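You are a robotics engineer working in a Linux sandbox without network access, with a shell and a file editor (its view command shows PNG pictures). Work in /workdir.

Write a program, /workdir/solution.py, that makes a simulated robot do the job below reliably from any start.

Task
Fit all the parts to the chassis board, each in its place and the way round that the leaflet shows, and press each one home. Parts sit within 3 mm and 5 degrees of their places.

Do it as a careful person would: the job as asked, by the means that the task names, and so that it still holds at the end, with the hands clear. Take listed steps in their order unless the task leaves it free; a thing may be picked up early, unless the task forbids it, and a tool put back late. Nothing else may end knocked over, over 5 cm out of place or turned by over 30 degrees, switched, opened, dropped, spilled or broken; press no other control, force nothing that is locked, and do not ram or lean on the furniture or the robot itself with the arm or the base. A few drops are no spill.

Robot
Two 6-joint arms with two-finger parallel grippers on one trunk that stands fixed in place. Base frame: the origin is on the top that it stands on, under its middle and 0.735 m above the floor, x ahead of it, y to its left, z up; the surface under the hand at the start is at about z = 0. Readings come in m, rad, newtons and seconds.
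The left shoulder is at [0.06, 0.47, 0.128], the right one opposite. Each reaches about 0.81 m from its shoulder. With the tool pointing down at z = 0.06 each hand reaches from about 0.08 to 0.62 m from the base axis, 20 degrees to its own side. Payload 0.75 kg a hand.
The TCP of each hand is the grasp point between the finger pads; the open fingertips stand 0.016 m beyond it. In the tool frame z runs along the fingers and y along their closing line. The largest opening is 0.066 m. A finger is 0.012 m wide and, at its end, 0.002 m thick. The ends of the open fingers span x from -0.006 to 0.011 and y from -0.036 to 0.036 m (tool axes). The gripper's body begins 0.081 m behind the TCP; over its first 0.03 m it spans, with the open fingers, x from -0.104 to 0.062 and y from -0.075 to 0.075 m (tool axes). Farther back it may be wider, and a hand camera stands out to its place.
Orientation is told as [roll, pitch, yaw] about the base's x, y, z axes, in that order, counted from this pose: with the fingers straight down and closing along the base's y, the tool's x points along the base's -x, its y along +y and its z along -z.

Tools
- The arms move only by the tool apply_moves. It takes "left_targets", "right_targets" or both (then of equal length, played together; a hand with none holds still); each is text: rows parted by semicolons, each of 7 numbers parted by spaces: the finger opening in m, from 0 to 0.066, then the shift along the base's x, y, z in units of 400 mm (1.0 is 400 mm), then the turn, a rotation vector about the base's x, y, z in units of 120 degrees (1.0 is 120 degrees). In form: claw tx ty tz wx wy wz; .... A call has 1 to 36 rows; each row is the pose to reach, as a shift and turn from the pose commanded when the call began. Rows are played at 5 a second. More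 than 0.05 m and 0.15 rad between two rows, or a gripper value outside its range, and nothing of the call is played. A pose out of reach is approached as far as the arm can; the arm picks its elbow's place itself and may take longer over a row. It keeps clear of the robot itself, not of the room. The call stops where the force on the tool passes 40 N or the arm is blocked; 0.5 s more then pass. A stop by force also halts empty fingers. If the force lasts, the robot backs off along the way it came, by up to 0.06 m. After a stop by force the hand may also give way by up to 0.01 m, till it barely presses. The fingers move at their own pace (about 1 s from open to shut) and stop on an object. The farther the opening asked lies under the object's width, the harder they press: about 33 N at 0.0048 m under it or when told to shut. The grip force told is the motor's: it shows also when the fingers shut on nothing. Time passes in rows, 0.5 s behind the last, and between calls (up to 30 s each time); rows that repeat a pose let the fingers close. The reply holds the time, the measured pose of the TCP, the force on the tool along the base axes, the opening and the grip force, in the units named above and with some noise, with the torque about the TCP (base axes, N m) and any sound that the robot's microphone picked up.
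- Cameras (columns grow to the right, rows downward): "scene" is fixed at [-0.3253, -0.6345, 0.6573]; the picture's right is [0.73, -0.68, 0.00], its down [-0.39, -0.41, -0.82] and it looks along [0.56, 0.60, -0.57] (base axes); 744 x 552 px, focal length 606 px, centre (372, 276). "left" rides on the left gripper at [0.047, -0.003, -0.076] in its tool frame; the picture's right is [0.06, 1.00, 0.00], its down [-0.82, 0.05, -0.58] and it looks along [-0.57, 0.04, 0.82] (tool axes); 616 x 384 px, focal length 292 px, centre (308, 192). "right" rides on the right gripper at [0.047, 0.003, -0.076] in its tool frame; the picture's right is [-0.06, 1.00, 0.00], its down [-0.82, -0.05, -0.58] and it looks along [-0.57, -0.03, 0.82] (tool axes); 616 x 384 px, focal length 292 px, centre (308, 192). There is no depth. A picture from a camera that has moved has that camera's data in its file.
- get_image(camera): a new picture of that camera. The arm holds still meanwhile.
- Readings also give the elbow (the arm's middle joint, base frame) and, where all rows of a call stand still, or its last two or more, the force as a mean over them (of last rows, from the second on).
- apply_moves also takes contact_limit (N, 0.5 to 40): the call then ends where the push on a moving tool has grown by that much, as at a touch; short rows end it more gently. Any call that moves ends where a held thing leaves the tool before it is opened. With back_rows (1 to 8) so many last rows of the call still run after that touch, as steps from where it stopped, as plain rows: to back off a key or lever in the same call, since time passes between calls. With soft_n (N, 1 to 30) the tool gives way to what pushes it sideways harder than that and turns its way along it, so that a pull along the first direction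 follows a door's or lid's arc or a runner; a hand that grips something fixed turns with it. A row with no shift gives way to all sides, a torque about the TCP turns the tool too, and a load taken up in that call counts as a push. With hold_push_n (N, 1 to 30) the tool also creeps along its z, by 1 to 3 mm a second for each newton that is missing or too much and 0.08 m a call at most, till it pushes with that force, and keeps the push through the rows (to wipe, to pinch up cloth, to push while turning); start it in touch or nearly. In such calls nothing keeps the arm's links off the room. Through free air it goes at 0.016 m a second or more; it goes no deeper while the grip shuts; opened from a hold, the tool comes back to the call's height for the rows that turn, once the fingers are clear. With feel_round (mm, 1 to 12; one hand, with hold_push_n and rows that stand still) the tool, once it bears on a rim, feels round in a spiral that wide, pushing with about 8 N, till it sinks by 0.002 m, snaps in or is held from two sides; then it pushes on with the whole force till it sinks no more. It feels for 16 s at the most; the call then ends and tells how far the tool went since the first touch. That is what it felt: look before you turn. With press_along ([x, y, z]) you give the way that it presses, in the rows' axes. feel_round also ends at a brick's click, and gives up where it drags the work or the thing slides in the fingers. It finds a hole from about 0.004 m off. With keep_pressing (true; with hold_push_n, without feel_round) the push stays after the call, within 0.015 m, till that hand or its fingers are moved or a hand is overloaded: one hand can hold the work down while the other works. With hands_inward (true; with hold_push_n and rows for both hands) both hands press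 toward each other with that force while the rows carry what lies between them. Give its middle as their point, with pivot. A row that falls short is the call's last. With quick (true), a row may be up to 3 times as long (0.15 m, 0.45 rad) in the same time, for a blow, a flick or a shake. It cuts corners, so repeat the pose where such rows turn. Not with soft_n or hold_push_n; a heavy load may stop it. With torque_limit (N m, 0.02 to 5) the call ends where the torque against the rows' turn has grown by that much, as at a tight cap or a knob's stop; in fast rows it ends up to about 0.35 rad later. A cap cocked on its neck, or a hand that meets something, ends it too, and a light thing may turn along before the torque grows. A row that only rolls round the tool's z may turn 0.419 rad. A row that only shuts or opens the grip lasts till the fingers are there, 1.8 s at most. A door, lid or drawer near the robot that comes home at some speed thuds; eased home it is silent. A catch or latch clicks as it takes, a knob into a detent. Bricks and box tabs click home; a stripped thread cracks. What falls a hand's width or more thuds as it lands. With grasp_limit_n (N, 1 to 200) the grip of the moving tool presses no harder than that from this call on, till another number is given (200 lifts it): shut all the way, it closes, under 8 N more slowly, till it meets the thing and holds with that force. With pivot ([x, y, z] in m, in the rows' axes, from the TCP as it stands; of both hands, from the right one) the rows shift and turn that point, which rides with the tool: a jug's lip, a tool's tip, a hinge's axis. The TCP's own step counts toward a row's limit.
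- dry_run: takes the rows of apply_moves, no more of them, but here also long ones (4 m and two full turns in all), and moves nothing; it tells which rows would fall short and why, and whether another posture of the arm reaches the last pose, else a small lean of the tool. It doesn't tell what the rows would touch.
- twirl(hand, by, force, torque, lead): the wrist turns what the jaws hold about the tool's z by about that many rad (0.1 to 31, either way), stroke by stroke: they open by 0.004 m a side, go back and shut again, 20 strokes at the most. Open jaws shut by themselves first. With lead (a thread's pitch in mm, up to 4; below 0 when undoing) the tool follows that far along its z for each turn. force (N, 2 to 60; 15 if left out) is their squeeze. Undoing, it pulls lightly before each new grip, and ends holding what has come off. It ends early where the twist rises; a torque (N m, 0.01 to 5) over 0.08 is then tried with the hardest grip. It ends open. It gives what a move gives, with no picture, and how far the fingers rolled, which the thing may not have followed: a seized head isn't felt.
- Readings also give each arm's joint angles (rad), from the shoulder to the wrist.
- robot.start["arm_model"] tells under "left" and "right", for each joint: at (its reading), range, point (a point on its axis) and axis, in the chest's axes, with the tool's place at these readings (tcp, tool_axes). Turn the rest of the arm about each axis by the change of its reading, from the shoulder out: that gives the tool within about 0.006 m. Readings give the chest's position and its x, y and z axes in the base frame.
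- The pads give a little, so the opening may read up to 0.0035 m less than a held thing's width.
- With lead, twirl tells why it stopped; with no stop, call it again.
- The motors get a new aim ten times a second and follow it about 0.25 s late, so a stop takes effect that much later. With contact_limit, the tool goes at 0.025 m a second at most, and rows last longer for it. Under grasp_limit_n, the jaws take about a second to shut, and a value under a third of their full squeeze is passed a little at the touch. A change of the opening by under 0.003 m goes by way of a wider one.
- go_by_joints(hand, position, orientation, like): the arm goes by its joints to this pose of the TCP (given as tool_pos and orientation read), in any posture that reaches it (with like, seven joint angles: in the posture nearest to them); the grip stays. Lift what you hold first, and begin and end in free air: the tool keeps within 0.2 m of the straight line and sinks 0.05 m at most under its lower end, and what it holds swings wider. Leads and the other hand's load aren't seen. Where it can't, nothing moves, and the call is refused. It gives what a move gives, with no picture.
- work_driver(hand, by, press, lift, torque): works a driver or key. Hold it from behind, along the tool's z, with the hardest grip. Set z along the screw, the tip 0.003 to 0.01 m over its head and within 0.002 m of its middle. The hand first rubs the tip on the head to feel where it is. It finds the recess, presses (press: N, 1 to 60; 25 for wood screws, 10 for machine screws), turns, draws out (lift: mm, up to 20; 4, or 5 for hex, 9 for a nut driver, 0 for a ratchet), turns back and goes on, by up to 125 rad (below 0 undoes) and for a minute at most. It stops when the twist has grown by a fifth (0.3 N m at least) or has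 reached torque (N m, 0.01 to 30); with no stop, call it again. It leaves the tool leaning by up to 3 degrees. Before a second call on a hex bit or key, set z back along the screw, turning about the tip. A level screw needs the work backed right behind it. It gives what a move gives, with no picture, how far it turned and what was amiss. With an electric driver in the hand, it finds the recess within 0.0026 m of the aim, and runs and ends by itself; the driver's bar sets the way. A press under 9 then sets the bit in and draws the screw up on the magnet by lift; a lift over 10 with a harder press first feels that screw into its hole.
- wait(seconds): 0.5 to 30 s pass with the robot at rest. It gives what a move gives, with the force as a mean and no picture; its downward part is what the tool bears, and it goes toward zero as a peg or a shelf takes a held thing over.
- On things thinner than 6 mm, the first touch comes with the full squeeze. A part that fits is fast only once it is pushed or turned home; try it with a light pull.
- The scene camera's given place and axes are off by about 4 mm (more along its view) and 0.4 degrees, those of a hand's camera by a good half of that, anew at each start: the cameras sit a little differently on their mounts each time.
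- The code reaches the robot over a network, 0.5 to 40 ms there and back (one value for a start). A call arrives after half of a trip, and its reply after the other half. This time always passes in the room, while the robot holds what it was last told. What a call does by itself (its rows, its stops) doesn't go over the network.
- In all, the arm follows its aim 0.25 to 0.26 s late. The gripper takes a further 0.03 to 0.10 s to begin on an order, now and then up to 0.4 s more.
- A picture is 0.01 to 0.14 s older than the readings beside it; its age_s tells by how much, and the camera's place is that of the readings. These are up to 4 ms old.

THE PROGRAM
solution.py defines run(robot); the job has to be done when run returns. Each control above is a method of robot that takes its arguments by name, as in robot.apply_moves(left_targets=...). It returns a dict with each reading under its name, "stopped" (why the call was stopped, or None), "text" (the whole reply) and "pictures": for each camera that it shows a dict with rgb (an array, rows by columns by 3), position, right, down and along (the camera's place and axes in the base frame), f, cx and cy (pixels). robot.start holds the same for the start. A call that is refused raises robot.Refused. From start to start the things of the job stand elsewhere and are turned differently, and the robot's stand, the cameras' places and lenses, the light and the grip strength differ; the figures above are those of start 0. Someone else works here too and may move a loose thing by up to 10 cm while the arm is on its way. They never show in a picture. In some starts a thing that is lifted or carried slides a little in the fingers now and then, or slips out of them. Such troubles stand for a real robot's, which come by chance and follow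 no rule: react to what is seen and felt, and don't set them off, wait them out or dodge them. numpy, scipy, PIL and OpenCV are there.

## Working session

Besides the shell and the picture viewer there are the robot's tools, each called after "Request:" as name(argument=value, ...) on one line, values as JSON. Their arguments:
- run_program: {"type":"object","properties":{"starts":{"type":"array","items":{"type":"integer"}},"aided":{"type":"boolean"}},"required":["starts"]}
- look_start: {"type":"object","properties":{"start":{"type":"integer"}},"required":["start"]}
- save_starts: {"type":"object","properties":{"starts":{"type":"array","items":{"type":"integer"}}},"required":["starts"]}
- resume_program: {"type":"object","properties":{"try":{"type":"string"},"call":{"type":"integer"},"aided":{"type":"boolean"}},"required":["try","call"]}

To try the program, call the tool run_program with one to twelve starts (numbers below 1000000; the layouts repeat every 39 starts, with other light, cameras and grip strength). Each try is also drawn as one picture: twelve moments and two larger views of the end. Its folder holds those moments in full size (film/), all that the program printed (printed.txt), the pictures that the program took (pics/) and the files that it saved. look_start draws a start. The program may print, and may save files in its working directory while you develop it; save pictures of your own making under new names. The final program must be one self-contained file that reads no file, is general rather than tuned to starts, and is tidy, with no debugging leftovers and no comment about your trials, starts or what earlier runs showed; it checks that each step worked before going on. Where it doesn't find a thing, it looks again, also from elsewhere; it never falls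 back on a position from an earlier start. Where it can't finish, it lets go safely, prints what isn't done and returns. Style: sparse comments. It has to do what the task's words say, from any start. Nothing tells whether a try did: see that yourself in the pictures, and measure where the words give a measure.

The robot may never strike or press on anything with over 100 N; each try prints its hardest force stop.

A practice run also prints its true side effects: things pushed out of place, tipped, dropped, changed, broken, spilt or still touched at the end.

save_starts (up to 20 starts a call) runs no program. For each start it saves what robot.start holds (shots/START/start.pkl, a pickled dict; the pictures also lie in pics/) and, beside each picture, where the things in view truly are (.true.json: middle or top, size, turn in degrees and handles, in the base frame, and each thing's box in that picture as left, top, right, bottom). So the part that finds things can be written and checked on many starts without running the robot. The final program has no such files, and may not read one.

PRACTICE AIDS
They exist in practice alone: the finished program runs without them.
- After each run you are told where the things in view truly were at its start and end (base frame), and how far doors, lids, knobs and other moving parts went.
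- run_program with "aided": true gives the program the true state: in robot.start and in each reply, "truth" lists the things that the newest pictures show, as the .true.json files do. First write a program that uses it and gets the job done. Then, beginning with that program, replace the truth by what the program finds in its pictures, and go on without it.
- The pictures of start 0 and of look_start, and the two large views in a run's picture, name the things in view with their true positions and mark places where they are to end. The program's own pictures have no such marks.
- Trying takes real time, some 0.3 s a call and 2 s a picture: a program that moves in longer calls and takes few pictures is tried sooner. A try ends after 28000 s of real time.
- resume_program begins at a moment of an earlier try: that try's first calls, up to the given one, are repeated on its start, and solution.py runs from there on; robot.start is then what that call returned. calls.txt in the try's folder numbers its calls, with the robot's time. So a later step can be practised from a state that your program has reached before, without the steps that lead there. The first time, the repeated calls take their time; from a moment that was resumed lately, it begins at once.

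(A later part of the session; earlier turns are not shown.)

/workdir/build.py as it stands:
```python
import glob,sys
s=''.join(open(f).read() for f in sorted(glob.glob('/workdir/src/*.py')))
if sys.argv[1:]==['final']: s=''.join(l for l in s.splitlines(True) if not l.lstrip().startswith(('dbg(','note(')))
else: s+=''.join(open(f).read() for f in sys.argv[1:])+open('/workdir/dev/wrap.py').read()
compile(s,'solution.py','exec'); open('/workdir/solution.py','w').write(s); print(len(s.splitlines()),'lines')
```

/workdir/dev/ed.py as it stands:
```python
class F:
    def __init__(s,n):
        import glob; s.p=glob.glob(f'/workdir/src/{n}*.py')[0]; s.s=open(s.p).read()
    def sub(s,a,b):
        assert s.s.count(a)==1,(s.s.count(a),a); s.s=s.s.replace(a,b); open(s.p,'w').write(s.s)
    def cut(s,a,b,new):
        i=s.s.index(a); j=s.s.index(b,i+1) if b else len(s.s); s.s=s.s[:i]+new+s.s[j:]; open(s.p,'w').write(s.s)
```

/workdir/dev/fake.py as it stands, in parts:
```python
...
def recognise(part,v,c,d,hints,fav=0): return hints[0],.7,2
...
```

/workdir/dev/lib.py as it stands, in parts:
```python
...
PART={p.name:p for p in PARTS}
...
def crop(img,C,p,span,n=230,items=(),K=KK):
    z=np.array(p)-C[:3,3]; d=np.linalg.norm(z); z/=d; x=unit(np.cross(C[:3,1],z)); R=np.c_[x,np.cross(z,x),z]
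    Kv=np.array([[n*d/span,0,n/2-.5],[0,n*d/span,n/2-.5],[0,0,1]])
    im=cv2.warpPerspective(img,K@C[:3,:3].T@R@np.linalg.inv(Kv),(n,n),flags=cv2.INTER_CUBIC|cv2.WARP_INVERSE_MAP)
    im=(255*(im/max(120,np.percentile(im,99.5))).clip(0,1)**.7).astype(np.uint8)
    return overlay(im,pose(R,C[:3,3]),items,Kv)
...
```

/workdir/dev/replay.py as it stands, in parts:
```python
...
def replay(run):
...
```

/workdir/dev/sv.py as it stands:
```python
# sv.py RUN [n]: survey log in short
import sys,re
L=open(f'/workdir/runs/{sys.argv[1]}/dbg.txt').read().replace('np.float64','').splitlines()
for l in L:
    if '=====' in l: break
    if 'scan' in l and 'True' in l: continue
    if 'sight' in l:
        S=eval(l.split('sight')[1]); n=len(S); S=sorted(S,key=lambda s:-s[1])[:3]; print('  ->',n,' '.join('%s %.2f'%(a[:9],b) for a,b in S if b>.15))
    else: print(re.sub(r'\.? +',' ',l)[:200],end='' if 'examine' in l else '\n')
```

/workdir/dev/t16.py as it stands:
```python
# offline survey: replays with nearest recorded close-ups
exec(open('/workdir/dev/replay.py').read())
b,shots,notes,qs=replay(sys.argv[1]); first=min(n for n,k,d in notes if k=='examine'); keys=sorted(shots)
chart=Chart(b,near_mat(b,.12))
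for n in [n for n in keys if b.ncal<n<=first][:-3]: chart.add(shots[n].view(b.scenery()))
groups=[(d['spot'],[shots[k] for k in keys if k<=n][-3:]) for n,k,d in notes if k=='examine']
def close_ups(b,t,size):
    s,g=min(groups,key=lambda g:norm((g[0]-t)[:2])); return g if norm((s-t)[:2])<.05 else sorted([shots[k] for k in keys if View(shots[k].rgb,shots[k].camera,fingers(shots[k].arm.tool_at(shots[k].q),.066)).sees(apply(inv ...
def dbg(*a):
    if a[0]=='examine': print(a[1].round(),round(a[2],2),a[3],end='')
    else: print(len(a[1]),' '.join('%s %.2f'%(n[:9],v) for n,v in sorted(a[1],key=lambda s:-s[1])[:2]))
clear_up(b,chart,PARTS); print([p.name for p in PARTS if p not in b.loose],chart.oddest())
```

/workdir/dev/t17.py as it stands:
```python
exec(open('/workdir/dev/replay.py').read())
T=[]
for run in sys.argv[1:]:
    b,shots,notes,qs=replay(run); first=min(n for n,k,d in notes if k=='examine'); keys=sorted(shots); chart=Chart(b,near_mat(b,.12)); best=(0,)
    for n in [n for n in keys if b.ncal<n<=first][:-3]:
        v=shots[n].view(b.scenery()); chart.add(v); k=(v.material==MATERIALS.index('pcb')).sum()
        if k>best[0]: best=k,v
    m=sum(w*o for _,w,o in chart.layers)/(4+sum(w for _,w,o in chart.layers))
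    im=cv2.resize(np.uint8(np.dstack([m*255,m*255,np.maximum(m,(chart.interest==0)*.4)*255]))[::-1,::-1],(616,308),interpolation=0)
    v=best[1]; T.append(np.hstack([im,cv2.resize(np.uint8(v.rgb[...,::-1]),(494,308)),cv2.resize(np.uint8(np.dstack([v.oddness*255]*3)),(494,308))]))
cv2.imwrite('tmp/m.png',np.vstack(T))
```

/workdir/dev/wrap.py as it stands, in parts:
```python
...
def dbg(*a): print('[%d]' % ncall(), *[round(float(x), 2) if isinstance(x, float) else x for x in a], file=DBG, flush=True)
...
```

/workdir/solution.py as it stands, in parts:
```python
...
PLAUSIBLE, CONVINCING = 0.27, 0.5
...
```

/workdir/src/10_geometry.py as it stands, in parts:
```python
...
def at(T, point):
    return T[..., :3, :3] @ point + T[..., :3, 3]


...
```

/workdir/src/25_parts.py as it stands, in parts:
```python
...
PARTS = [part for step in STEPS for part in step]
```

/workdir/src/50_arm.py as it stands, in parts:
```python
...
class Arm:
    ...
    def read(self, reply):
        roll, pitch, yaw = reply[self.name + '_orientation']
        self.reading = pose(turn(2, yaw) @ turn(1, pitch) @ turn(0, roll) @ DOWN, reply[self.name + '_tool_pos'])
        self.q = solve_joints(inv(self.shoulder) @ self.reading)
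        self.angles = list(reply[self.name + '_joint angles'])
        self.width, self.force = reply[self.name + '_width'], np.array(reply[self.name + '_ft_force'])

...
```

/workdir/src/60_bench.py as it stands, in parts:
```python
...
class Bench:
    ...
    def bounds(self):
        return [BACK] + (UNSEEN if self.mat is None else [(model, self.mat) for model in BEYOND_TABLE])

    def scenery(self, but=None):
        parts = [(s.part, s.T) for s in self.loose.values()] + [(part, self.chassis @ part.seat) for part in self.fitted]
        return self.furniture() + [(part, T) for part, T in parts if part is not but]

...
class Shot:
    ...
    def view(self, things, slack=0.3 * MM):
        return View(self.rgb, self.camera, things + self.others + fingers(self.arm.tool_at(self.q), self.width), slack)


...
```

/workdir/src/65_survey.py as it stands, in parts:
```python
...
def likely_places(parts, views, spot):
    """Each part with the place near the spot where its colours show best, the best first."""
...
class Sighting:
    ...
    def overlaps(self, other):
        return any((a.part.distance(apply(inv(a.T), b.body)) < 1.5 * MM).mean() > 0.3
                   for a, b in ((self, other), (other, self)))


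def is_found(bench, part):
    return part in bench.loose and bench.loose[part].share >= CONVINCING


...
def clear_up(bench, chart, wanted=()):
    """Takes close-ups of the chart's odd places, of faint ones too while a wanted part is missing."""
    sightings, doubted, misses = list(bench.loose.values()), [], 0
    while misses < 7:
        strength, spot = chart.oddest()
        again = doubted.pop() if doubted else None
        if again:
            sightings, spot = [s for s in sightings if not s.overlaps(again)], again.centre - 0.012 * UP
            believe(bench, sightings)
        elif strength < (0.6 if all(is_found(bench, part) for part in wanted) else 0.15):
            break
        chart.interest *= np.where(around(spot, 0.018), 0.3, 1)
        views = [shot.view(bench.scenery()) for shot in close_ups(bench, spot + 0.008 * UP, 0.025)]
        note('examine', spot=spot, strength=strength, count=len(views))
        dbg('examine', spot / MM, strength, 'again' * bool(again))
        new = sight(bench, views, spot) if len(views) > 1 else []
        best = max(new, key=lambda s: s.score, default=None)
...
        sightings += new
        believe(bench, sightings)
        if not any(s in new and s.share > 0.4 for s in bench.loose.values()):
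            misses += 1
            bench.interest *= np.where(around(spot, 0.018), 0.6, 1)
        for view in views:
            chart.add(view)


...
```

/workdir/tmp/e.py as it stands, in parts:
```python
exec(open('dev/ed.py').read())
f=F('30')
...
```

```bash
cd /workdir
python3 - <<'E'
exec(open('dev/ed.py').read())
f=F('65')
f.sub("""        if best and best.share > CONVINCING and is_found(bench, best.part) and not again:
            doubted.append(bench.loose[best.part])
""","""        rival = best and bench.loose.get(best.part)
        if rival and not again and not rival.overlaps(best) and best.share > 0.8 * rival.share > 0.8 * CONVINCING:
            doubted.append(rival)
""")
E
cat > dev/ex.py <<'E'
# ex.py RUN:n,n : examinations with best sightings drawn
exec(open('/workdir/dev/replay.py').read())
T=[]
for a in sys.argv[1:]:
    run,ns=a.split(':')[:2]; b,shots,notes,qs=replay(run)
    for n in map(int,ns.split(',')):
        d=next(d for m,k,d in notes if m==n and k=='examine'); S=[shots[k] for k in sorted(shots) if k<=n][-3:]; V=[s.view(b.scenery()) for s in S]
        L=likely_places(PARTS,V,d['spot']); p=PART[a.split(':')[2]]; k=[r[0] for r in L].index(p); P,share,lead=recognise(p,V,L[k][1],.016); print(n,'rank',k,L[k][1],at(P,p.centre),share,lead)
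        T.append(np.hstack([crop(s.rgb,s.camera,L[k][1],.11,230,it) for s in S for it in ([],[(p,P)])]))
cv2.imwrite('tmp/m.png',np.vstack(T)[...,::-1])
E
python3 dev/sv.py 014_start16 | grep -E "\-80|\-76|\-6"
```

```text
grep: warning: stray \ before -
grep: warning: stray \ before -
```

```bash
cd /workdir && python3 dev/sv.py 014_start16 | cut -c1-100
```

```text
[121] examine [ 188 -356 5.] 0.91   -> 3 blue capa 0.73 relay 0.71 blue card 0.18
[128] examine [ 188 -316 5.] 0.94   -> 11 blue capa 0.31
[135] examine [ 187.9 -357.82 3.12] 0.9 again  -> 3 blue capa 0.79 relay 0.34 blue card 0.16
[143] examine [240 288 17.] 0.9   -> 3 gold heat 0.68 yellow ca 0.27 yellow tr 0.18
[151] examine [476 -88 17.01] 0.89   -> 3 mains cho 0.71 short chi 0.26 fuse carr 0.21
[158] examine [252 304 17.] 0.89   -> 3 gold heat 0.58 fuse carr 0.49 mains cho 0.19
[165] examine [247.38 291.86 11.64] 0.89 again  -> 3 gold heat 0.75 yellow ca 0.38 yellow tr 0.18
[172] examine [236 372 17.] 0.89   -> 3 brown cap 0.73
[180] examine [ 472 -404 5.] 0.89   -> 3 yellow tr 0.63
[189] examine [ 484 -420 5.] 0.87   -> 7 yellow tr 0.28
[196] examine [ 471.79 -410.36 9.16] 0.86 again  -> 3 yellow tr 0.62
[204] examine [ 204 -220 5.] 0.86   -> 3 short chi 0.63 long chip 0.60 silver he 0.34
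[211] examine [ 204 -240 5.] 0.87   -> 7 silver he 0.31 short chi 0.24 tuner 0.23
[218] examine [456 452 5.] 0.81   -> 3 short chi 0.79 fuse carr 0.41 mains cho 0.41
[225] examine [472 320 29.] 0.81   -> 3 green car 0.65 short chi 0.33 long chip 0.32
[234] examine [ 468 -184 29.01] 0.78   -> 3 yellow ca 0.58 gold heat 0.18
[244] examine [252.55 286.44 -0.07] 0.82 again  -> 3 gold heat 0.59
[251] examine [ 384 -188 29.01] 0.82   -> 3 red card 0.66
[257] examine [ 168 -356 5.] 0.77   -> 6 blue capa 0.31
[264] examine [ 187.67 -357.97 3.23] 0.76 again  -> 3 blue capa 0.74 short chi 0.34
[273] examine [468 300 29.] 0.76   -> 6 long chip 0.30 short chi 0.29
```

```bash
cd /workdir && python3 dev/fake.py 5 tuner fuse 2>&1 | tail -3; python3 build.py
```

```text
5 2 tuner g1 69s/3; fuse carr g1 60s/3 | sim 139 pics 24
2191 lines
```

Request:
run_program(starts=[4,6,10,13,17,18,22,23,25,28])

```text
start 4: the program ran to its end; ended at 2773 s after 1336 calls; force stops 0; side effects: none; picture: runs/015_start4/film.png
truly, at the start (base frame, m): chassis board middle [0.355, 0.03, 0.027], turned -90.0 degrees; green module card middle [0.462, 0.31, 0.043], turned -90.0 degrees; red module card middle [0.38, -0.18, 0.043], turned -90.0 degrees; blue module card middle [0.298, 0.38, 0.043], turned -90.0 degrees; yellow module card middle [0.462, -0.18, 0.043], turned -90.0 degrees; flyback transformer middle [0.576, 0.35, 0.02], turned 18.0 degrees; silver heat sink middle [0.527, -0.306, 0.017], turned 0.0 degrees; yellow transformer middle [0.555, -0.301, 0.018], turned 1.0 degrees; gold heat sink middle [0.47, 0.441, 0.014], turned -6.0 degrees; tuner can middle [0.458, 0.24, 0.04], turned -90.0 degrees; large blue capacitor middle [0.367, -0.388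, 0.013], turned 10.0 degrees; small brown capacitor middle [0.224, 0.469, 0.01], turned 166.0 degrees; delay line middle [0.493, 0.186, 0.016], turned -91.0 degrees; long chip middle [0.404, -0.418, 0.007], turned 30.0 degrees; mains choke middle [0.51, -0.079, 0.019], turned 28.0 degrees; fuse carrier middle [0.237, 0.239, 0.022], turned 148.0 degrees
truly, at the end (base frame, m): chassis board middle [0.355, 0.03, 0.027], turned -90.0 degrees; green module card middle [0.429, 0.126, 0.063], turned -90.0 degrees; red module card middle [0.429, 0.062, 0.064], turned -90.0 degrees; blue module card middle [0.429, -0.002, 0.064], turned -89.0 degrees; yellow module card middle [0.429, -0.066, 0.063], turned -90.0 degrees; flyback transformer middle [0.376, 0.13, 0.061], turned -90.0 degrees; silver heat sink middle [0.377, 0.076, 0.054], turned -90.0 degrees; yellow transformer middle [0.377, 0.025, 0.051], turned 90.0 degrees; gold heat sink middle [0.377, -0.024, 0.054], turned -90.0 degrees; tuner can middle [0.358, -0.078, 0.061], turned -90.0 degrees; large blue capacitor middle [0.323, 0.134, 0.053], turned -90.0 degrees; small brown capacitor middle [0.323, 0.089, 0.049], turned -90.0 degrees; delay line middle [0.325, 0.039, 0.049], turned -90.0 degrees; long chip middle [0.325, -0.022, 0.045], turned -90.0 degrees; fuse carrier middle [0.281, 0.087, 0.049], turned 90.0 degrees; blue relay middle [0.281, 0.042, 0.045], turned -90.0 degrees
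yellow card: the fingers did not get hold of it
silver heat sink: the fingers did not get hold of it
brown capacitor: the fingers did not get hold of it
brown capacitor: the fingers did not get hold of it
brown capacitor: the fingers did not get hold of it
mains choke: no hand can get at it
fuse carrier: the fingers did not get hold of it
mains choke: no hand can get at it
mains choke: no hand can get at it
Not fitted: mains choke
real 4374 in calls 3920, calls 1336 pics 368 sim 2773

start 6: the program ran to its end; ended at 4256 s after 1999 calls; force stops 0; side effects: none; picture: runs/015_start6/film.png
truly, at the start (base frame, m): chassis board middle [0.355, -0.07, 0.027], turned -90.0 degrees; green module card middle [0.462, 0.21, 0.043], turned -90.0 degrees; red module card middle [0.38, -0.28, 0.043], turned -90.0 degrees; blue module card middle [0.298, 0.28, 0.043], turned -90.0 degrees; yellow module card middle [0.462, -0.28, 0.043], turned -90.0 degrees; flyback transformer middle [0.166, 0.232, 0.018], turned -54.0 degrees; silver heat sink middle [0.312, -0.235, 0.024], turned -1.0 degrees; yellow transformer middle [0.523, -0.49, 0.018], turned -144.0 degrees; gold heat sink middle [0.522, 0.166, 0.019], turned 87.0 degrees; tuner can middle [0.504, -0.038, 0.034], turned 169.0 degrees; large blue capacitor middle [0.554, -0.442, 0.012], turned -103.0 degrees; delay line middle [0.22, 0.31, 0.016], turned 10.0 degrees; long chip middle [0.235, -0.359, 0.018], turned 88.0 degrees; mains choke middle [0.379, -0.492, 0.008], turned -107.0 degrees; fuse carrier middle [0.548, 0.225, 0.011], turned -27.0 degrees; blue relay middle [0.473, -0.171, 0.022], turned -94.0 degrees
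truly, at the end (base frame, m): chassis board middle [0.355, -0.07, 0.027], turned -90.0 degrees; green module card middle [0.43, 0.025, 0.063], turned -89.0 degrees; red module card middle [0.429, -0.039, 0.064], turned -90.0 degrees; blue module card middle [0.429, -0.102, 0.064], turned -89.0 degrees; yellow module card middle [0.429, -0.166, 0.064], turned -90.0 degrees; flyback transformer middle [0.376, 0.029, 0.062], turned -90.0 degrees; silver heat sink middle [0.377, -0.023, 0.055], turned -90.0 degrees; yellow transformer middle [0.377, -0.075, 0.051], turned -90.0 degrees; gold heat sink middle [0.377, -0.124, 0.054], turned -90.0 degrees; tuner can middle [0.359, -0.178, 0.06], turned -90.0 degrees; large blue capacitor middle [0.323, 0.034, 0.053], turned -90.0 degrees; small brown capacitor middle [0.323, -0.012, 0.048], turned -90.0 degrees; delay line middle [0.325, -0.06, 0.048], turned -90.0 degrees; long chip middle [0.325, -0.122, 0.045], turned -90.0 degrees; mains choke middle [0.281, 0.034, 0.046], turned 90.0 degrees; fuse carrier middle [0.281, -0.013, 0.049], turned 90.0 degrees
green card: it has slid in the fingers
red card: it has slid in the fingers
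red card: it has slid in the fingers
red card: it has slid in the fingers
blue card: it has slid in the fingers
flyback transformer: it has slid in the fingers
flyback transformer: it would not go home
silver heat sink: it slipped out of the fingers
yellow transformer: it has slid in the fingers
gold heat sink: the fingers did not get hold of it
tuner: the fingers did not get hold of it
tuner: the fingers did not get hold of it
tuner: it has slid in the fingers
long chip: the fingers did not get hold of it
short chip: it is no longer where it was
short chip: the fingers did not get hold of it
short chip: there is no free way for the arm
Not fitted: flyback transformer
real 6777 in calls 6150, calls 1999 pics 584 sim 4256

start 10: the program ran to its end; ended at 3262 s after 1542 calls; force stops 0; side effects: none; picture: runs/015_start10/film.png
truly, at the start (base frame, m): chassis board middle [0.305, 0.03, 0.027], turned -90.0 degrees; green module card middle [0.412, 0.31, 0.043], turned -90.0 degrees; red module card middle [0.33, -0.18, 0.043], turned -90.0 degrees; blue module card middle [0.248, 0.38, 0.043], turned -90.0 degrees; yellow module card middle [0.412, -0.18, 0.043], turned -90.0 degrees; flyback transformer middle [0.535, 0.317, 0.02], turned 20.0 degrees; silver heat sink middle [0.208, -0.381, 0.014], turned 156.0 degrees; yellow transformer middle [0.124, -0.211, 0.014], turned 120.0 degrees; gold heat sink middle [0.172, 0.074, 0.02], turned 97.0 degrees; tuner can middle [0.359, 0.45, 0.023], turned -70.0 degrees; large blue capacitor middle [0.34, -0.421, 0.013], turned 72.0 degrees; small brown capacitor middle [0.212, 0.454, 0.01], turned 16.0 degrees; delay line middle [0.245, 0.455, 0.005], turned -152.0 degrees; long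 chip middle [0.248, -0.18, 0.025], turned -90.0 degrees; mains choke middle [0.199, -0.284, 0.023], turned 90.0 degrees; fuse carrier middle [0.507, 0.383, 0.011], turned 38.0 degrees
truly, at the end (base frame, m): chassis board middle [0.306, 0.03, 0.027], turned -90.0 degrees; green module card middle [0.379, 0.126, 0.064], turned -90.0 degrees; red module card middle [0.379, 0.061, 0.064], turned -90.0 degrees; blue module card middle [0.379, -0.002, 0.064], turned -90.0 degrees; yellow module card middle [0.379, -0.065, 0.065], turned -90.0 degrees; flyback transformer middle [0.326, 0.131, 0.062], turned -90.0 degrees; silver heat sink middle [0.327, 0.075, 0.054], turned -90.0 degrees; yellow transformer middle [0.328, 0.026, 0.05], turned 90.0 degrees; gold heat sink middle [0.327, -0.024, 0.054], turned -90.0 degrees; tuner can middle [0.309, -0.078, 0.061], turned -90.0 degrees; large blue capacitor middle [0.274, 0.133, 0.053], turned -90.0 degrees; small brown capacitor middle [0.274, 0.088, 0.048], turned -90.0 degrees; delay line middle [0.276, 0.04, 0.048], turned 90.0 degrees; long chip middle [0.275, -0.022, 0.045], turned -90.0 degrees; mains choke middle [0.232, 0.133, 0.047], turned -90.0 degrees; fuse carrier middle [0.232, 0.087, 0.049], turned 90.0 degrees
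red card: it has slid in the fingers
brown capacitor: the fingers did not get hold of it
long chip: the fingers did not get hold of it
mains choke: the fingers did not get hold of it
thermistor: the fingers did not get hold of it
All parts are fitted.
real 5100 in calls 4571, calls 1542 pics 446 sim 3262

start 13: the program did not end by itself; ended at 23956 s after 8679 calls; force stops 834, the hardest at 75 N; side effects: spares box was pushed out of place; picture: runs/015_start13/film.png
truly, at the start (base frame, m): chassis board middle [0.305, -0.07, 0.027], turned -90.0 degrees; green module card middle [0.412, 0.21, 0.043], turned -90.0 degrees; red module card middle [0.33, -0.28, 0.043], turned -90.0 degrees; blue module card middle [0.248, 0.28, 0.043], turned -90.0 degrees; yellow module card middle [0.412, -0.28, 0.043], turned -90.0 degrees; flyback transformer middle [0.444, 0.344, 0.021], turned 133.0 degrees; silver heat sink middle [0.41, -0.493, 0.009], turned -68.0 degrees; yellow transformer middle [0.457, -0.508, 0.017], turned 30.0 degrees; gold heat sink middle [0.488, 0.371, 0.014], turned 122.0 degrees; tuner can middle [0.466, 0.08, 0.019], turned 1.0 degrees; large blue capacitor middle [0.181, -0.266, 0.023], turned 89.0 degrees; small brown capacitor middle [0.19, 0.184, 0.021], turned -169.0 degrees; delay line middle [0.206, 0.37, 0.005], turned 135.0 degrees; long chip middle [0.51, -0.321, 0.007], turned -5.0 degrees; mains choke middle [0.448, -0.143, 0.019], turned 162.0 degrees; fuse carrier middle [0.446, 0.0, 0.022], turned 75.0 degrees
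truly, at the end (base frame, m): chassis board middle [0.305, -0.07, 0.027], turned -90.0 degrees; green module card middle [0.41, 0.103, 0.025], turned 16.0 degrees; red module card middle [0.327, -0.279, 0.043], turned -90.0 degrees; blue module card middle [0.248, 0.28, 0.043], turned -90.0 degrees; yellow module card middle [0.408, -0.279, 0.043], turned -90.0 degrees; flyback transformer middle [0.444, 0.344, 0.021], turned 133.0 degrees; silver heat sink middle [0.41, -0.493, 0.009], turned -68.0 degrees; yellow transformer middle [0.457, -0.508, 0.017], turned 30.0 degrees; gold heat sink middle [0.488, 0.371, 0.014], turned 122.0 degrees; tuner can middle [0.466, 0.08, 0.019], turned 1.0 degrees; large blue capacitor middle [0.181, -0.266, 0.023], turned 89.0 degrees; small brown capacitor middle [0.19, 0.184, 0.021], turned -169.0 degrees; delay line middle [0.206, 0.37, 0.005], turned 135.0 degrees; long chip middle [0.501, -0.37, 0.009], turned 1.0 degrees; mains choke middle [0.448, -0.143, 0.019], turned 162.0 degrees; fuse carrier middle [0.446, 0.0, 0.022], turned 75.0 degrees
red card: it is nowhere to be seen
red card: it is nowhere to be seen
red card: it is nowhere to be seen
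red card: it is nowhere to be seen
red card: it is nowhere to be seen
red card: it is nowhere to be seen
red card: it is nowhere to be seen
red card: it is nowhere to be seen
red card: it is nowhere to be seen
red card: it is nowhere to be seen

start 17: the program ran to its end; ended at 2682 s after 1281 calls; force stops 0; side effects: none; picture: runs/015_start17/film.png
truly, at the start (base frame, m): chassis board middle [0.355, -0.07, 0.027], turned -90.0 degrees; green module card middle [0.462, 0.21, 0.043], turned -90.0 degrees; red module card middle [0.38, -0.28, 0.043], turned -90.0 degrees; blue module card middle [0.298, 0.28, 0.043], turned -90.0 degrees; yellow module card middle [0.462, -0.28, 0.043], turned -90.0 degrees; flyback transformer middle [0.536, 0.242, 0.029], turned -74.0 degrees; silver heat sink middle [0.349, -0.492, 0.014], turned -54.0 degrees; yellow transformer middle [0.43, -0.522, 0.017], turned -80.0 degrees; gold heat sink middle [0.246, 0.121, 0.02], turned 180.0 degrees; tuner can middle [0.334, 0.354, 0.023], turned -81.0 degrees; large blue capacitor middle [0.249, -0.407, 0.033], turned 91.0 degrees; small brown capacitor middle [0.38, 0.14, 0.034], turned -90.0 degrees; delay line middle [0.242, 0.345, 0.01], turned 160.0 degrees; long chip middle [0.298, -0.28, 0.025], turned -90.0 degrees; mains choke middle [0.383, -0.508, 0.008], turned -113.0 degrees; fuse carrier middle [0.195, 0.282, 0.006], turned 92.0 degrees
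truly, at the end (base frame, m): chassis board middle [0.355, -0.07, 0.027], turned -90.0 degrees; green module card middle [0.429, 0.026, 0.063], turned -90.0 degrees; red module card middle [0.429, -0.039, 0.064], turned -90.0 degrees; blue module card middle [0.429, -0.102, 0.064], turned -89.0 degrees; yellow module card middle [0.429, -0.166, 0.063], turned -90.0 degrees; flyback transformer middle [0.376, 0.03, 0.061], turned -90.0 degrees; silver heat sink middle [0.377, -0.024, 0.054], turned -90.0 degrees; yellow transformer middle [0.377, -0.074, 0.05], turned -90.0 degrees; gold heat sink middle [0.377, -0.124, 0.054], turned -90.0 degrees; tuner can middle [0.359, -0.178, 0.06], turned -90.0 degrees; large blue capacitor middle [0.323, 0.034, 0.053], turned -90.0 degrees; small brown capacitor middle [0.323, -0.012, 0.048], turned -90.0 degrees; delay line middle [0.325, -0.061, 0.049], turned 90.0 degrees; long chip middle [0.325, -0.122, 0.045], turned -90.0 degrees; mains choke middle [0.281, 0.034, 0.046], turned 90.0 degrees; fuse carrier middle [0.281, -0.012, 0.049], turned -91.0 degrees
gold heat sink: the fingers did not get hold of it
gold heat sink: the fingers did not get hold of it
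tuner: the fingers did not get hold of it
All parts are fitted.
real 4326 in calls 3859, calls 1281 pics 370 sim 2682

start 18: the program ran to its end; ended at 3334 s after 1618 calls; force stops 0; side effects: none; picture: runs/015_start18/film.png
truly, at the start (base frame, m): chassis board middle [0.355, -0.02, 0.027], turned -90.0 degrees; green module card middle [0.462, 0.26, 0.043], turned -90.0 degrees; red module card middle [0.38, -0.23, 0.043], turned -90.0 degrees; blue module card middle [0.298, 0.33, 0.043], turned -90.0 degrees; yellow module card middle [0.462, -0.23, 0.043], turned -90.0 degrees; flyback transformer middle [0.224, 0.453, 0.02], turned 105.0 degrees; silver heat sink middle [0.448, -0.466, 0.009], turned 117.0 degrees; yellow transformer middle [0.495, -0.122, 0.03], turned 51.0 degrees; gold heat sink middle [0.18, 0.101, 0.009], turned 71.0 degrees; large blue capacitor middle [0.197, -0.235, 0.022], turned 129.0 degrees; small brown capacitor middle [0.289, 0.446, 0.01], turned 17.0 degrees; delay line middle [0.227, 0.336, 0.016], turned -136.0 degrees; long chip middle [0.284, -0.445, 0.01], turned 91.0 degrees; mains choke middle [0.387, -0.455, 0.012], turned 167.0 degrees; fuse carrier middle [0.227, 0.167, 0.022], turned 103.0 degrees; blue relay middle [0.556, -0.285, 0.008], turned 97.0 degrees
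truly, at the end (base frame, m): chassis board middle [0.355, -0.02, 0.027], turned -90.0 degrees; green module card middle [0.429, 0.076, 0.063], turned -90.0 degrees; red module card middle [0.429, 0.012, 0.063], turned -90.0 degrees; blue module card middle [0.429, -0.052, 0.063], turned -90.0 degrees; yellow module card middle [0.429, -0.116, 0.063], turned -90.0 degrees; flyback transformer middle [0.376, 0.08, 0.061], turned -90.0 degrees; silver heat sink middle [0.377, 0.026, 0.054], turned -90.0 degrees; yellow transformer middle [0.377, -0.025, 0.051], turned 90.0 degrees; gold heat sink middle [0.377, -0.073, 0.054], turned -90.0 degrees; tuner can middle [0.359, -0.128, 0.06], turned -90.0 degrees; large blue capacitor middle [0.323, 0.084, 0.053], turned -90.0 degrees; small brown capacitor middle [0.323, 0.038, 0.048], turned -90.0 degrees; delay line middle [0.325, -0.01, 0.048], turned 90.0 degrees; long chip middle [0.325, -0.072, 0.045], turned -90.0 degrees; mains choke middle [0.281, 0.084, 0.046], turned -90.0 degrees; fuse carrier middle [0.281, 0.038, 0.049], turned 90.0 degrees
blue capacitor: there is no free way for the arm
blue capacitor: the fingers did not get hold of it
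long chip: it has slid in the fingers
long chip: it has slid in the fingers
long chip: it has slid in the fingers
mains choke: the fingers did not get hold of it
fuse carrier: the fingers did not get hold of it
fuse carrier: the fingers did not get hold of it
short chip: the fingers did not get hold of it
short chip: there is no free way for the arm
All parts are fitted.
real 5433 in calls 4941, calls 1618 pics 435 sim 3334

start 22: the program ran to its end; ended at 5882 s after 2762 calls; force stops 0; side effects: none; picture: runs/015_start22/film.png
truly, at the start (base frame, m): chassis board middle [0.305, 0.08, 0.027], turned -90.0 degrees; green module card middle [0.412, 0.36, 0.043], turned -90.0 degrees; red module card middle [0.33, -0.13, 0.043], turned -90.0 degrees; blue module card middle [0.248, 0.43, 0.043], turned -90.0 degrees; yellow module card middle [0.412, -0.13, 0.043], turned -90.0 degrees; flyback transformer middle [0.52, 0.508, 0.017], turned -62.0 degrees; silver heat sink middle [0.198, -0.295, 0.023], turned 68.0 degrees; yellow transformer middle [0.381, -0.368, 0.014], turned 170.0 degrees; gold heat sink middle [0.453, 0.173, 0.02], turned 22.0 degrees; tuner can middle [0.254, 0.491, 0.023], turned -95.0 degrees; large blue capacitor middle [0.26, -0.338, 0.017], turned 39.0 degrees; small brown capacitor middle [0.185, 0.396, 0.021], turned -104.0 degrees; delay line middle [0.405, 0.239, 0.021], turned -3.0 degrees; long chip middle [0.138, 0.07, 0.008], turned 131.0 degrees; mains choke middle [0.481, 0.086, 0.014], turned 90.0 degrees; fuse carrier middle [0.407, 0.517, 0.006], turned -137.0 degrees
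truly, at the end (base frame, m): chassis board middle [0.306, 0.08, 0.027], turned -90.0 degrees; blue module card middle [0.38, 0.048, 0.064], turned -89.0 degrees; yellow module card middle [0.38, -0.017, 0.064], turned -90.0 degrees; yellow transformer middle [0.328, 0.075, 0.05], turned 90.0 degrees; gold heat sink middle [0.328, 0.027, 0.055], turned -90.0 degrees; tuner can middle [0.309, -0.028, 0.06], turned -90.0 degrees; small brown capacitor middle [0.274, 0.137, 0.048], turned -90.0 degrees; delay line middle [0.276, 0.09, 0.048], turned -90.0 degrees; long chip middle [0.276, 0.028, 0.045], turned -90.0 degrees; fuse carrier middle [0.232, 0.137, 0.049], turned -90.0 degrees; blue relay middle [0.232, 0.091, 0.045], turned 90.0 degrees; white thermistor middle [0.232, 0.05, 0.044], turned 90.0 degrees; short chip middle [0.234, -0.009, 0.045], turned -90.0 degrees; parts foam middle [0.33, 0.361, 0.017], turned -89.0 degrees; parts foam middle [0.332, -0.2, 0.017], turned -90.0 degrees; grey work board middle [0.321, 0.08, 0.006], turned -90.0 degrees
green card: it has slid in the fingers
yellow card: it has slid in the fingers
flyback transformer: it is no longer where it was
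tuner: it would not go home
tuner: it would not go home
tuner: it would not go home
tuner: it would not go home
tuner: it would not go home
tuner: it would not go home
tuner: it would not go home
tuner: it would not go home
tuner: it would not go home
tuner: it would not go home
tuner: it would not go home
tuner: it would not go home
tuner: it would not go home
tuner: it would not go home
tuner: it would not go home
tuner: it would not go home
tuner: it would not go home
tuner: it would not go home
tuner: it would not go home
tuner: it would not go home
tuner: it would not go home
blue capacitor: the fingers did not get hold of it
delay line: the fingers did not get hold of it
delay line: it would not go home
delay line: it would not go home
delay line: it would not go home
delay line: it would not go home
delay line: it would not go home
fuse carrier: the fingers did not get hold of it
yellow card: it has slid in the fingers
yellow card: it would not go home
All parts are fitted.
real 10331 in calls 9729, calls 2762 pics 698 sim 5882

start 23: the program ran to its end; ended at 5054 s after 2473 calls; force stops 0; side effects: none; picture: runs/015_start23/film.png
truly, at the start (base frame, m): chassis board middle [0.387, 0.097, 0.027], turned -89.0 degrees; green module card middle [0.462, 0.36, 0.043], turned -90.0 degrees; red module card middle [0.38, -0.13, 0.043], turned -90.0 degrees; blue module card middle [0.298, 0.43, 0.043], turned -90.0 degrees; yellow module card middle [0.462, -0.13, 0.043], turned -90.0 degrees; flyback transformer middle [0.529, 0.396, 0.034], turned -138.0 degrees; silver heat sink middle [0.239, -0.051, 0.02], turned -172.0 degrees; yellow transformer middle [0.261, -0.357, 0.018], turned -60.0 degrees; gold heat sink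 middle [0.182, 0.3, 0.009], turned -83.0 degrees; tuner can middle [0.458, 0.29, 0.04], turned -90.0 degrees; large blue capacitor middle [0.365, -0.371, 0.013], turned -79.0 degrees; small brown capacitor middle [0.229, 0.338, 0.021], turned -53.0 degrees; delay line middle [0.239, 0.419, 0.016], turned -141.0 degrees; long chip middle [0.236, -0.2, 0.018], turned -73.0 degrees; mains choke middle [0.559, -0.205, 0.008], turned -168.0 degrees; blue relay middle [0.431, -0.348, 0.008], turned 164.0 degrees
truly, at the end (base frame, m): chassis board middle [0.388, 0.097, 0.027], turned -89.0 degrees; green module card middle [0.46, 0.193, 0.063], turned -89.0 degrees; red module card middle [0.461, 0.129, 0.063], turned -89.0 degrees; blue module card middle [0.462, 0.065, 0.063], turned -89.0 degrees; yellow module card middle [0.463, 0.003, 0.064], turned -89.0 degrees; flyback transformer middle [0.407, 0.197, 0.061], turned -89.0 degrees; silver heat sink middle [0.409, 0.143, 0.055], turned -89.0 degrees; yellow transformer middle [0.41, 0.094, 0.051], turned -89.0 degrees; gold heat sink middle [0.41, 0.043, 0.054], turned -89.0 degrees; tuner can middle [0.392, -0.011, 0.06], turned -90.0 degrees; large blue capacitor middle [0.354, 0.2, 0.053], turned -89.0 degrees; small brown capacitor middle [0.355, 0.154, 0.048], turned -89.0 degrees; delay line middle [0.358, 0.106, 0.048], turned 91.0 degrees; long chip middle [0.358, 0.044, 0.045], turned -89.0 degrees; mains choke middle [0.312, 0.2, 0.046], turned -89.0 degrees; fuse carrier middle [0.313, 0.153, 0.049], turned 90.0 degrees
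t get hold of it
yellow card: the fingers did not get hold of it
yellow card: the fingers did not get hold of it
yellow card: the fingers did not get hold of it
yellow card: the fingers did not get hold of it
flyback transformer: it would not go home
flyback transformer: it has slid in the fingers
flyback transformer: the fingers did not get hold of it
flyback transformer: the fingers did not get hold of it
flyback transformer: the fingers did not get hold of it
flyback transformer: the fingers did not get hold of it
flyback transformer: it slipped out of the fingers
flyback transformer: the fingers did not get hold of it
flyback transformer: the fingers did not get hold of it
flyback transformer: the fingers did not get hold of it
flyback transformer: the fingers did not get hold of it
flyback transformer: the fingers did not get hold of it
flyback transformer: the fingers did not get hold of it
silver heat sink: the fingers did not get hold of it
silver heat sink: the fingers did not get hold of it
silver heat sink: the fingers did not get hold of it
silver heat sink: the fingers did not get hold of it
silver heat sink: the fingers did not get hold of it
silver heat sink: the fingers did not get hold of it
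silver heat sink: the fingers did not get hold of it
silver heat sink: the fingers did not get hold of it
silver heat sink: the fingers did not get hold of it
silver heat sink: the fingers did not get hold of it
silver heat sink: the fingers did not get hold of it
silver heat sink: the fingers did not get hold of it
silver heat sink: the fingers did not get hold of it
flyback transformer: the fingers did not get hold of it
flyback transformer: the fingers did not get hold of it
flyback transformer: the fingers did not get hold of it
flyback transformer: the fingers did not get hold of it
flyback transformer: the fingers did not get hold of it
flyback transformer: the fingers did not get hold of it
flyback transformer: the fingers did not get hold of it
flyback transformer: the fingers did not get hold of it
flyback transformer: it slipped out of the fingers
blue capacitor: it has slid in the fingers
brown capacitor: the fingers did not get hold of it
mains choke: the fingers did not get hold of it
relay: the fingers did not get hold of it
thermistor: the fingers did not get hold of it
thermistor: the fingers did not get hold of it
thermistor: the fingers did not get hold of it
All parts are fitted.
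real 7605 in calls 6967, calls 2473 pics 664 sim 5054

start 25: the program ran to its end; ended at 9348 s after 4626 calls; force stops 1, the hardest at 57 N; side effects: none; picture: runs/015_start25/film.png
truly, at the start (base frame, m): chassis board middle [0.376, 0.022, 0.027], turned 1.0 degrees; green module card middle [0.462, 0.26, 0.043], turned -90.0 degrees; red module card middle [0.38, -0.23, 0.043], turned -90.0 degrees; blue module card middle [0.298, 0.33, 0.043], turned -90.0 degrees; yellow module card middle [0.462, -0.23, 0.043], turned -90.0 degrees; flyback transformer middle [0.225, 0.314, 0.037], turned -155.0 degrees; silver heat sink middle [0.556, -0.309, 0.009], turned -52.0 degrees; yellow transformer middle [0.513, -0.446, 0.014], turned 25.0 degrees; gold heat sink middle [0.361, 0.135, 0.028], turned 1.0 degrees; tuner can middle [0.223, 0.18, 0.021], turned 180.0 degrees; large blue capacitor middle [0.306, -0.44, 0.012], turned -95.0 degrees; small brown capacitor middle [0.561, 0.322, 0.01], turned -78.0 degrees; delay line middle [0.321, 0.396, 0.017], turned -176.0 degrees; long chip middle [0.459, -0.132, 0.018], turned 68.0 degrees; mains choke middle [0.205, -0.41, 0.012], turned 58.0 degrees; fuse carrier middle [0.467, 0.422, 0.011], turned 81.0 degrees
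truly, at the end (base frame, m): chassis board middle [0.376, 0.022, 0.027], turned 1.0 degrees; green module card middle [0.279, 0.094, 0.063], turned 1.0 degrees; red module card middle [0.343, 0.095, 0.063], turned 1.0 degrees; blue module card middle [0.407, 0.096, 0.063], turned 1.0 degrees; yellow module card middle [0.471, 0.097, 0.064], turned 1.0 degrees; flyback transformer middle [0.276, 0.041, 0.061], turned 1.0 degrees; silver heat sink middle [0.33, 0.042, 0.054], turned 1.0 degrees; yellow transformer middle [0.38, 0.044, 0.05], turned 1.0 degrees; gold heat sink middle [0.43, 0.044, 0.054], turned 1.0 degrees; tuner can middle [0.484, 0.027, 0.061], turned 2.0 degrees; large blue capacitor middle [0.273, -0.012, 0.053], turned 1.0 degrees; small brown capacitor middle [0.319, -0.011, 0.048], turned 1.0 degrees; delay line middle [0.367, -0.008, 0.048], turned 1.0 degrees; long chip middle [0.429, -0.007, 0.045], turned 1.0 degrees; mains choke middle [0.205, -0.41, 0.012], turned 58.0 degrees; fuse carrier middle [0.32, -0.053, 0.049], turned -179.0 degrees
it
brown capacitor: the fingers did not get hold of it
delay line: the fingers did not get hold of it
delay line: the fingers did not get hold of it
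delay line: the fingers did not get hold of it
delay line: the fingers did not get hold of it
delay line: the fingers did not get hold of it
delay line: the fingers did not get hold of it
delay line: the fingers did not get hold of it
delay line: the fingers did not get hold of it
delay line: the fingers did not get hold of it
delay line: the fingers did not get hold of it
delay line: the fingers did not get hold of it
delay line: the fingers did not get hold of it
delay line: the fingers did not get hold of it
long chip: the fingers did not get hold of it
long chip: the fingers did not get hold of it
long chip: the fingers did not get hold of it
long chip: the fingers did not get hold of it
long chip: the fingers did not get hold of it
long chip: the fingers did not get hold of it
long chip: the fingers did not get hold of it
long chip: the fingers did not get hold of it
long chip: the fingers did not get hold of it
long chip: the fingers did not get hold of it
long chip: the fingers did not get hold of it
long chip: the fingers did not get hold of it
long chip: the fingers did not get hold of it
long chip: the fingers did not get hold of it
blue capacitor: the fingers did not get hold of it
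blue capacitor: the fingers did not get hold of it
blue capacitor: the fingers did not get hold of it
blue capacitor: the fingers did not get hold of it
blue capacitor: the fingers did not get hold of it
blue capacitor: the fingers did not get hold of it
blue capacitor: the fingers did not get hold of it
mains choke: no hand can get at it
fuse carrier: the fingers did not get hold of it
fuse carrier: the fingers did not get hold of it
fuse carrier: it has slid in the fingers
thermistor: the fingers did not get hold of it
thermistor: the fingers did not get hold of it
thermistor: the fingers did not get hold of it
thermistor: the fingers did not get hold of it
short chip: the fingers did not get hold of it
short chip: the fingers did not get hold of it
short chip: the fingers did not get hold of it
short chip: the fingers did not get hold of it
short chip: it would not go home
short chip: it would not go home
short chip: it would not go home
short chip: it would not go home
mains choke: no hand can get at it
mains choke: no hand can get at it
Not fitted: mains choke
real 12786 in calls 11865, calls 4626 pics 1229 sim 9348

start 28: the program ran to its end; ended at 3227 s after 1529 calls; force stops 0; side effects: none; picture: runs/015_start28/film.png
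truly, at the start (base frame, m): chassis board middle [0.355, -0.02, 0.027], turned -90.0 degrees; green module card middle [0.462, 0.26, 0.043], turned -90.0 degrees; red module card middle [0.38, -0.23, 0.043], turned -90.0 degrees; blue module card middle [0.298, 0.33, 0.043], turned -90.0 degrees; yellow module card middle [0.462, -0.23, 0.043], turned -90.0 degrees; flyback transformer middle [0.175, 0.159, 0.018], turned -63.0 degrees; silver heat sink middle [0.297, -0.3, 0.04], turned -90.0 degrees; yellow transformer middle [0.181, -0.359, 0.014], turned -70.0 degrees; gold heat sink middle [0.229, 0.31, 0.02], turned -92.0 degrees; tuner can middle [0.482, 0.024, 0.034], turned 180.0 degrees; large blue capacitor middle [0.51, -0.032, 0.024], turned 2.0 degrees; small brown capacitor middle [0.187, 0.372, 0.01], turned 91.0 degrees; delay line middle [0.503, 0.394, 0.01], turned 7.0 degrees; long chip middle [0.225, -0.26, 0.018], turned -88.0 degrees; mains choke middle [0.404, -0.428, 0.012], turned -179.0 degrees; fuse carrier middle [0.553, 0.275, 0.011], turned 77.0 degrees
truly, at the end (base frame, m): chassis board middle [0.355, -0.02, 0.027], turned -90.0 degrees; green module card middle [0.43, 0.075, 0.064], turned -90.0 degrees; red module card middle [0.429, 0.011, 0.063], turned -90.0 degrees; blue module card middle [0.429, -0.052, 0.063], turned -89.0 degrees; yellow module card middle [0.429, -0.116, 0.063], turned -90.0 degrees; flyback transformer middle [0.376, 0.079, 0.061], turned -90.0 degrees; silver heat sink middle [0.377, 0.026, 0.054], turned -90.0 degrees; yellow transformer middle [0.377, -0.024, 0.051], turned 90.0 degrees; gold heat sink middle [0.377, -0.075, 0.054], turned -90.0 degrees; tuner can middle [0.359, -0.129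, 0.06], turned -90.0 degrees; large blue capacitor middle [0.323, 0.082, 0.054], turned -90.0 degrees; small brown capacitor middle [0.323, 0.038, 0.048], turned -90.0 degrees; delay line middle [0.325, -0.011, 0.048], turned 90.0 degrees; long chip middle [0.325, -0.072, 0.045], turned -90.0 degrees; mains choke middle [0.281, 0.084, 0.046], turned 90.0 degrees; fuse carrier middle [0.281, 0.037, 0.049], turned -90.0 degrees
green card: it has slid in the fingers
blue card: it would not go home
blue card: it has slid in the fingers
blue card: it has slid in the fingers
blue card: it would not go home
fuse carrier: the fingers did not get hold of it
thermistor: it is no longer where it was
thermistor: the fingers did not get hold of it
All parts are fitted.
real 5156 in calls 4691, calls 1529 pics 423 sim 3228
```

```bash
cd /workdir
python3 dev/sv.py 015_start13 | head -40 | cut -c1-150; python3 - <<'E'
import re,glob
for f in sorted(glob.glob('/workdir/runs/015_*/dbg.txt')):
    L=open(f).read().splitlines(); ns=[l for l in L if 'not settled' in l]
    print(f[18:25],'settled',sum('] settled' in l for l in L),'not',len(ns),'nohold',sum('get hold' in l for l in L))
    for l in ns[:3]+ns[20:22]: print('    ',l[:150])
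E
ls -la runs/015_start13 runs/015_start25
```

```text
[101] examine [216 368 17.] 0.89   -> 6 delay lin 0.92 short chi 0.32 long chip 0.32
[108] examine [272 268 29.] 0.89   -> 6 blue card 0.66 blue capa 0.26
[116] examine [188 40 5.] 0.86   -> 6 tuner 0.63 short chi 0.37 long chip 0.34
[125] examine [188 -8 5.] 0.94   -> 6 tuner 0.56 silver he 0.33 long chip 0.31
[133] examine [188 20 5.] 0.94   -> 6 tuner 0.64 silver he 0.43 short chi 0.43
[139] examine [496 372 5.] 0.84   -> 6 gold heat 0.72 long chip 0.32 short chi 0.31
[147] examine [444 356 17.] 0.84   -> 6 flyback t 0.56 short chi 0.37 long chip 0.27
[154] examine [484 356 5.] 0.8   -> 6 gold heat 0.74 long chip 0.24 short chi 0.23
[162] examine [420 192 29.] 0.81   -> 6 green car 0.68 long chip 0.38 short chi 0.34
[168] examine [196 184 17.] 0.69   -> 6 brown cap 0.69 short chi 0.61 long chip 0.27
[176] examine [200 -24 5.] 0.77   -> 5 tuner 0.52 silver he 0.33 long chip 0.27
start10 settled 54 not 3 nohold 4
     [1102] not settled [3.61 3.44 3.31] [ 1.73 -2.78  0.85]
     [1254] not settled [5.06 4.33 3.32 3.37] [ 1.49 -2.98 -0.91]
     [1424] not settled [4.36 3.18 3.06] [ 2.6   1.5  -0.98]
start13 settled 2 not 0 nohold 0
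start17 settled 45 not 5 nohold 3
     [605] not settled [5.46 3.18 2.12 2.12 2.16] [ 1.21  0.69 -2.75]
     [624] not settled [2.42 2.28 2.14] [ 1.38  1.54 -0.89]
     [710] not settled [2.68 2.25 2.15] [-1.25 -1.43 -1.68]
start18 settled 55 not 5 nohold 5
     [767] not settled [4.82 4.88 3.87] [ 2.92 -0.99 -3.9 ]
     [1108] not settled [5.09 4.35 3.78] [ 2.28 -2.37  3.1 ]
     [1198] not settled [3.15 3.45 3.07] [ 0.35 -3.04 -0.48]
start22 settled 112 not 8 nohold 3
     [807] not settled [5.03 1.14 1.05 3.94 3.02 2.74 4.47 6.14 6.71 5.6  3.24 4.22] [2.8  2.22 3.74]
     [1353] not settled [2.04 3.4  3.63] [ 1.06 -3.07  2.7 ]
     [1377] not settled [4.41 2.28 3.22] [-1.51  2.65 -1.69]
start23 settled 60 not 42 nohold 43
     [405] not settled [7.   5.81 5.47] [-2.03  0.11 -8.46]
     [422] not settled [5.55 4.07 3.58 3.42] [-0.62  2.04 -4.46]
     [440] not settled [5.75 5.4  4.04] [-2.58  0.89 -4.97]
     [965] not settled [4.76 5.03 4.81] [-4.29  0.05 -3.62]
     [985] not settled [4.22 3.03 2.76 2.19] [-0.94  1.89 -1.  ]
start25 settled 70 not 142 nohold 143
     [602] not settled [6.94 7.27 7.15] [-2.99  5.91 -4.49]
     [620] not settled [6.53 2.8  3.49 2.91] [-1.26  2.22 -2.33]
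     [637] not settled [4.54 4.24 4.4 ] [ 2.6   3.53 -0.65]
     [985] not settled [8.   6.72 6.67] [ 3.44  4.47 -5.92]
     [1007] not settled [7.96 5.45 4.52 4.48] [ 0.39  4.46 -0.25]
start28 settled 54 not 3 nohold 2
     [559] not settled [2.3  2.72 2.55] [-1.4  -1.54 -2.48]
     [1209] not settled [5.91 4.87 4.98] [-3.61  0.69 -5.59]
     [1416] not settled [3.46 3.22 3.57] [ 0.36 -2.67  3.89]
start4/ settled 44 not 6 nohold 6
     [377] not settled [4.25 2.59 3.56] [ 2.46 -0.02  4.29]
     [532] not settled [2.22 2.02 1.99 2.27 2.65 2.28 2.35 2.28 2.48 3.03 2.53 2.63] [ 1.91 -1.48  1.72]
     [632] not settled [3.91 3.57 4.37] [2.91 1.98 4.32]
start6/ settled 64 not 5 nohold 5
     [847] not settled [2.98 3.01 2.27] [1.71 0.11 2.47]
     [952] not settled [3.17 3.24 2.86] [-0.21 -1.05 -4.42]
     [967] not settled [2.07 3.33 3.23] [ 0.76 -0.71 -5.1 ]
runs/015_start13:
total 2792
drwxr-xr-x  4 agent agent    4096 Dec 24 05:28 .
drwxr-xr-x 66 agent agent    4096 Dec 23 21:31 ..
-rw-r--r--  1 agent agent  217604 Jan  1  1970 calls.txt
-rw-r--r--  1 agent agent  883699 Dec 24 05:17 dbg.txt
drwxr-xr-x  2 agent agent    4096 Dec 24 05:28 film
-rw-r--r--  1 agent agent 1555079 Jan  1  1970 film.png
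drwxr-xr-x  2 agent agent   61440 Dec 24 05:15 pics
-rw-r--r--  1 agent agent     350 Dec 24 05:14 printed.txt
-rw-r--r--  1 agent agent  107462 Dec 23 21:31 solution.py

runs/015_start25:
total 424452
drwxr-xr-x  4 agent agent      4096 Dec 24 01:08 .
drwxr-xr-x 66 agent agent      4096 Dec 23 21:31 ..
-rw-r--r--  1 agent agent    116140 Jan  1  1970 calls.txt
-rw-r--r--  1 agent agent    106426 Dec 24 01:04 dbg.txt
drwxr-xr-x  2 agent agent      4096 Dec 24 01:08 film
-rw-r--r--  1 agent agent   1650570 Jan  1  1970 film.png
-rw-r--r--  1 agent agent 432541900 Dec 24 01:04 log.pkl
drwxr-xr-x  2 agent agent     73728 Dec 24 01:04 pics
-rw-r--r--  1 agent agent      7443 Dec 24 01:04 printed.txt
-rw-r--r--  1 agent agent    107462 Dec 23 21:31 solution.py
```

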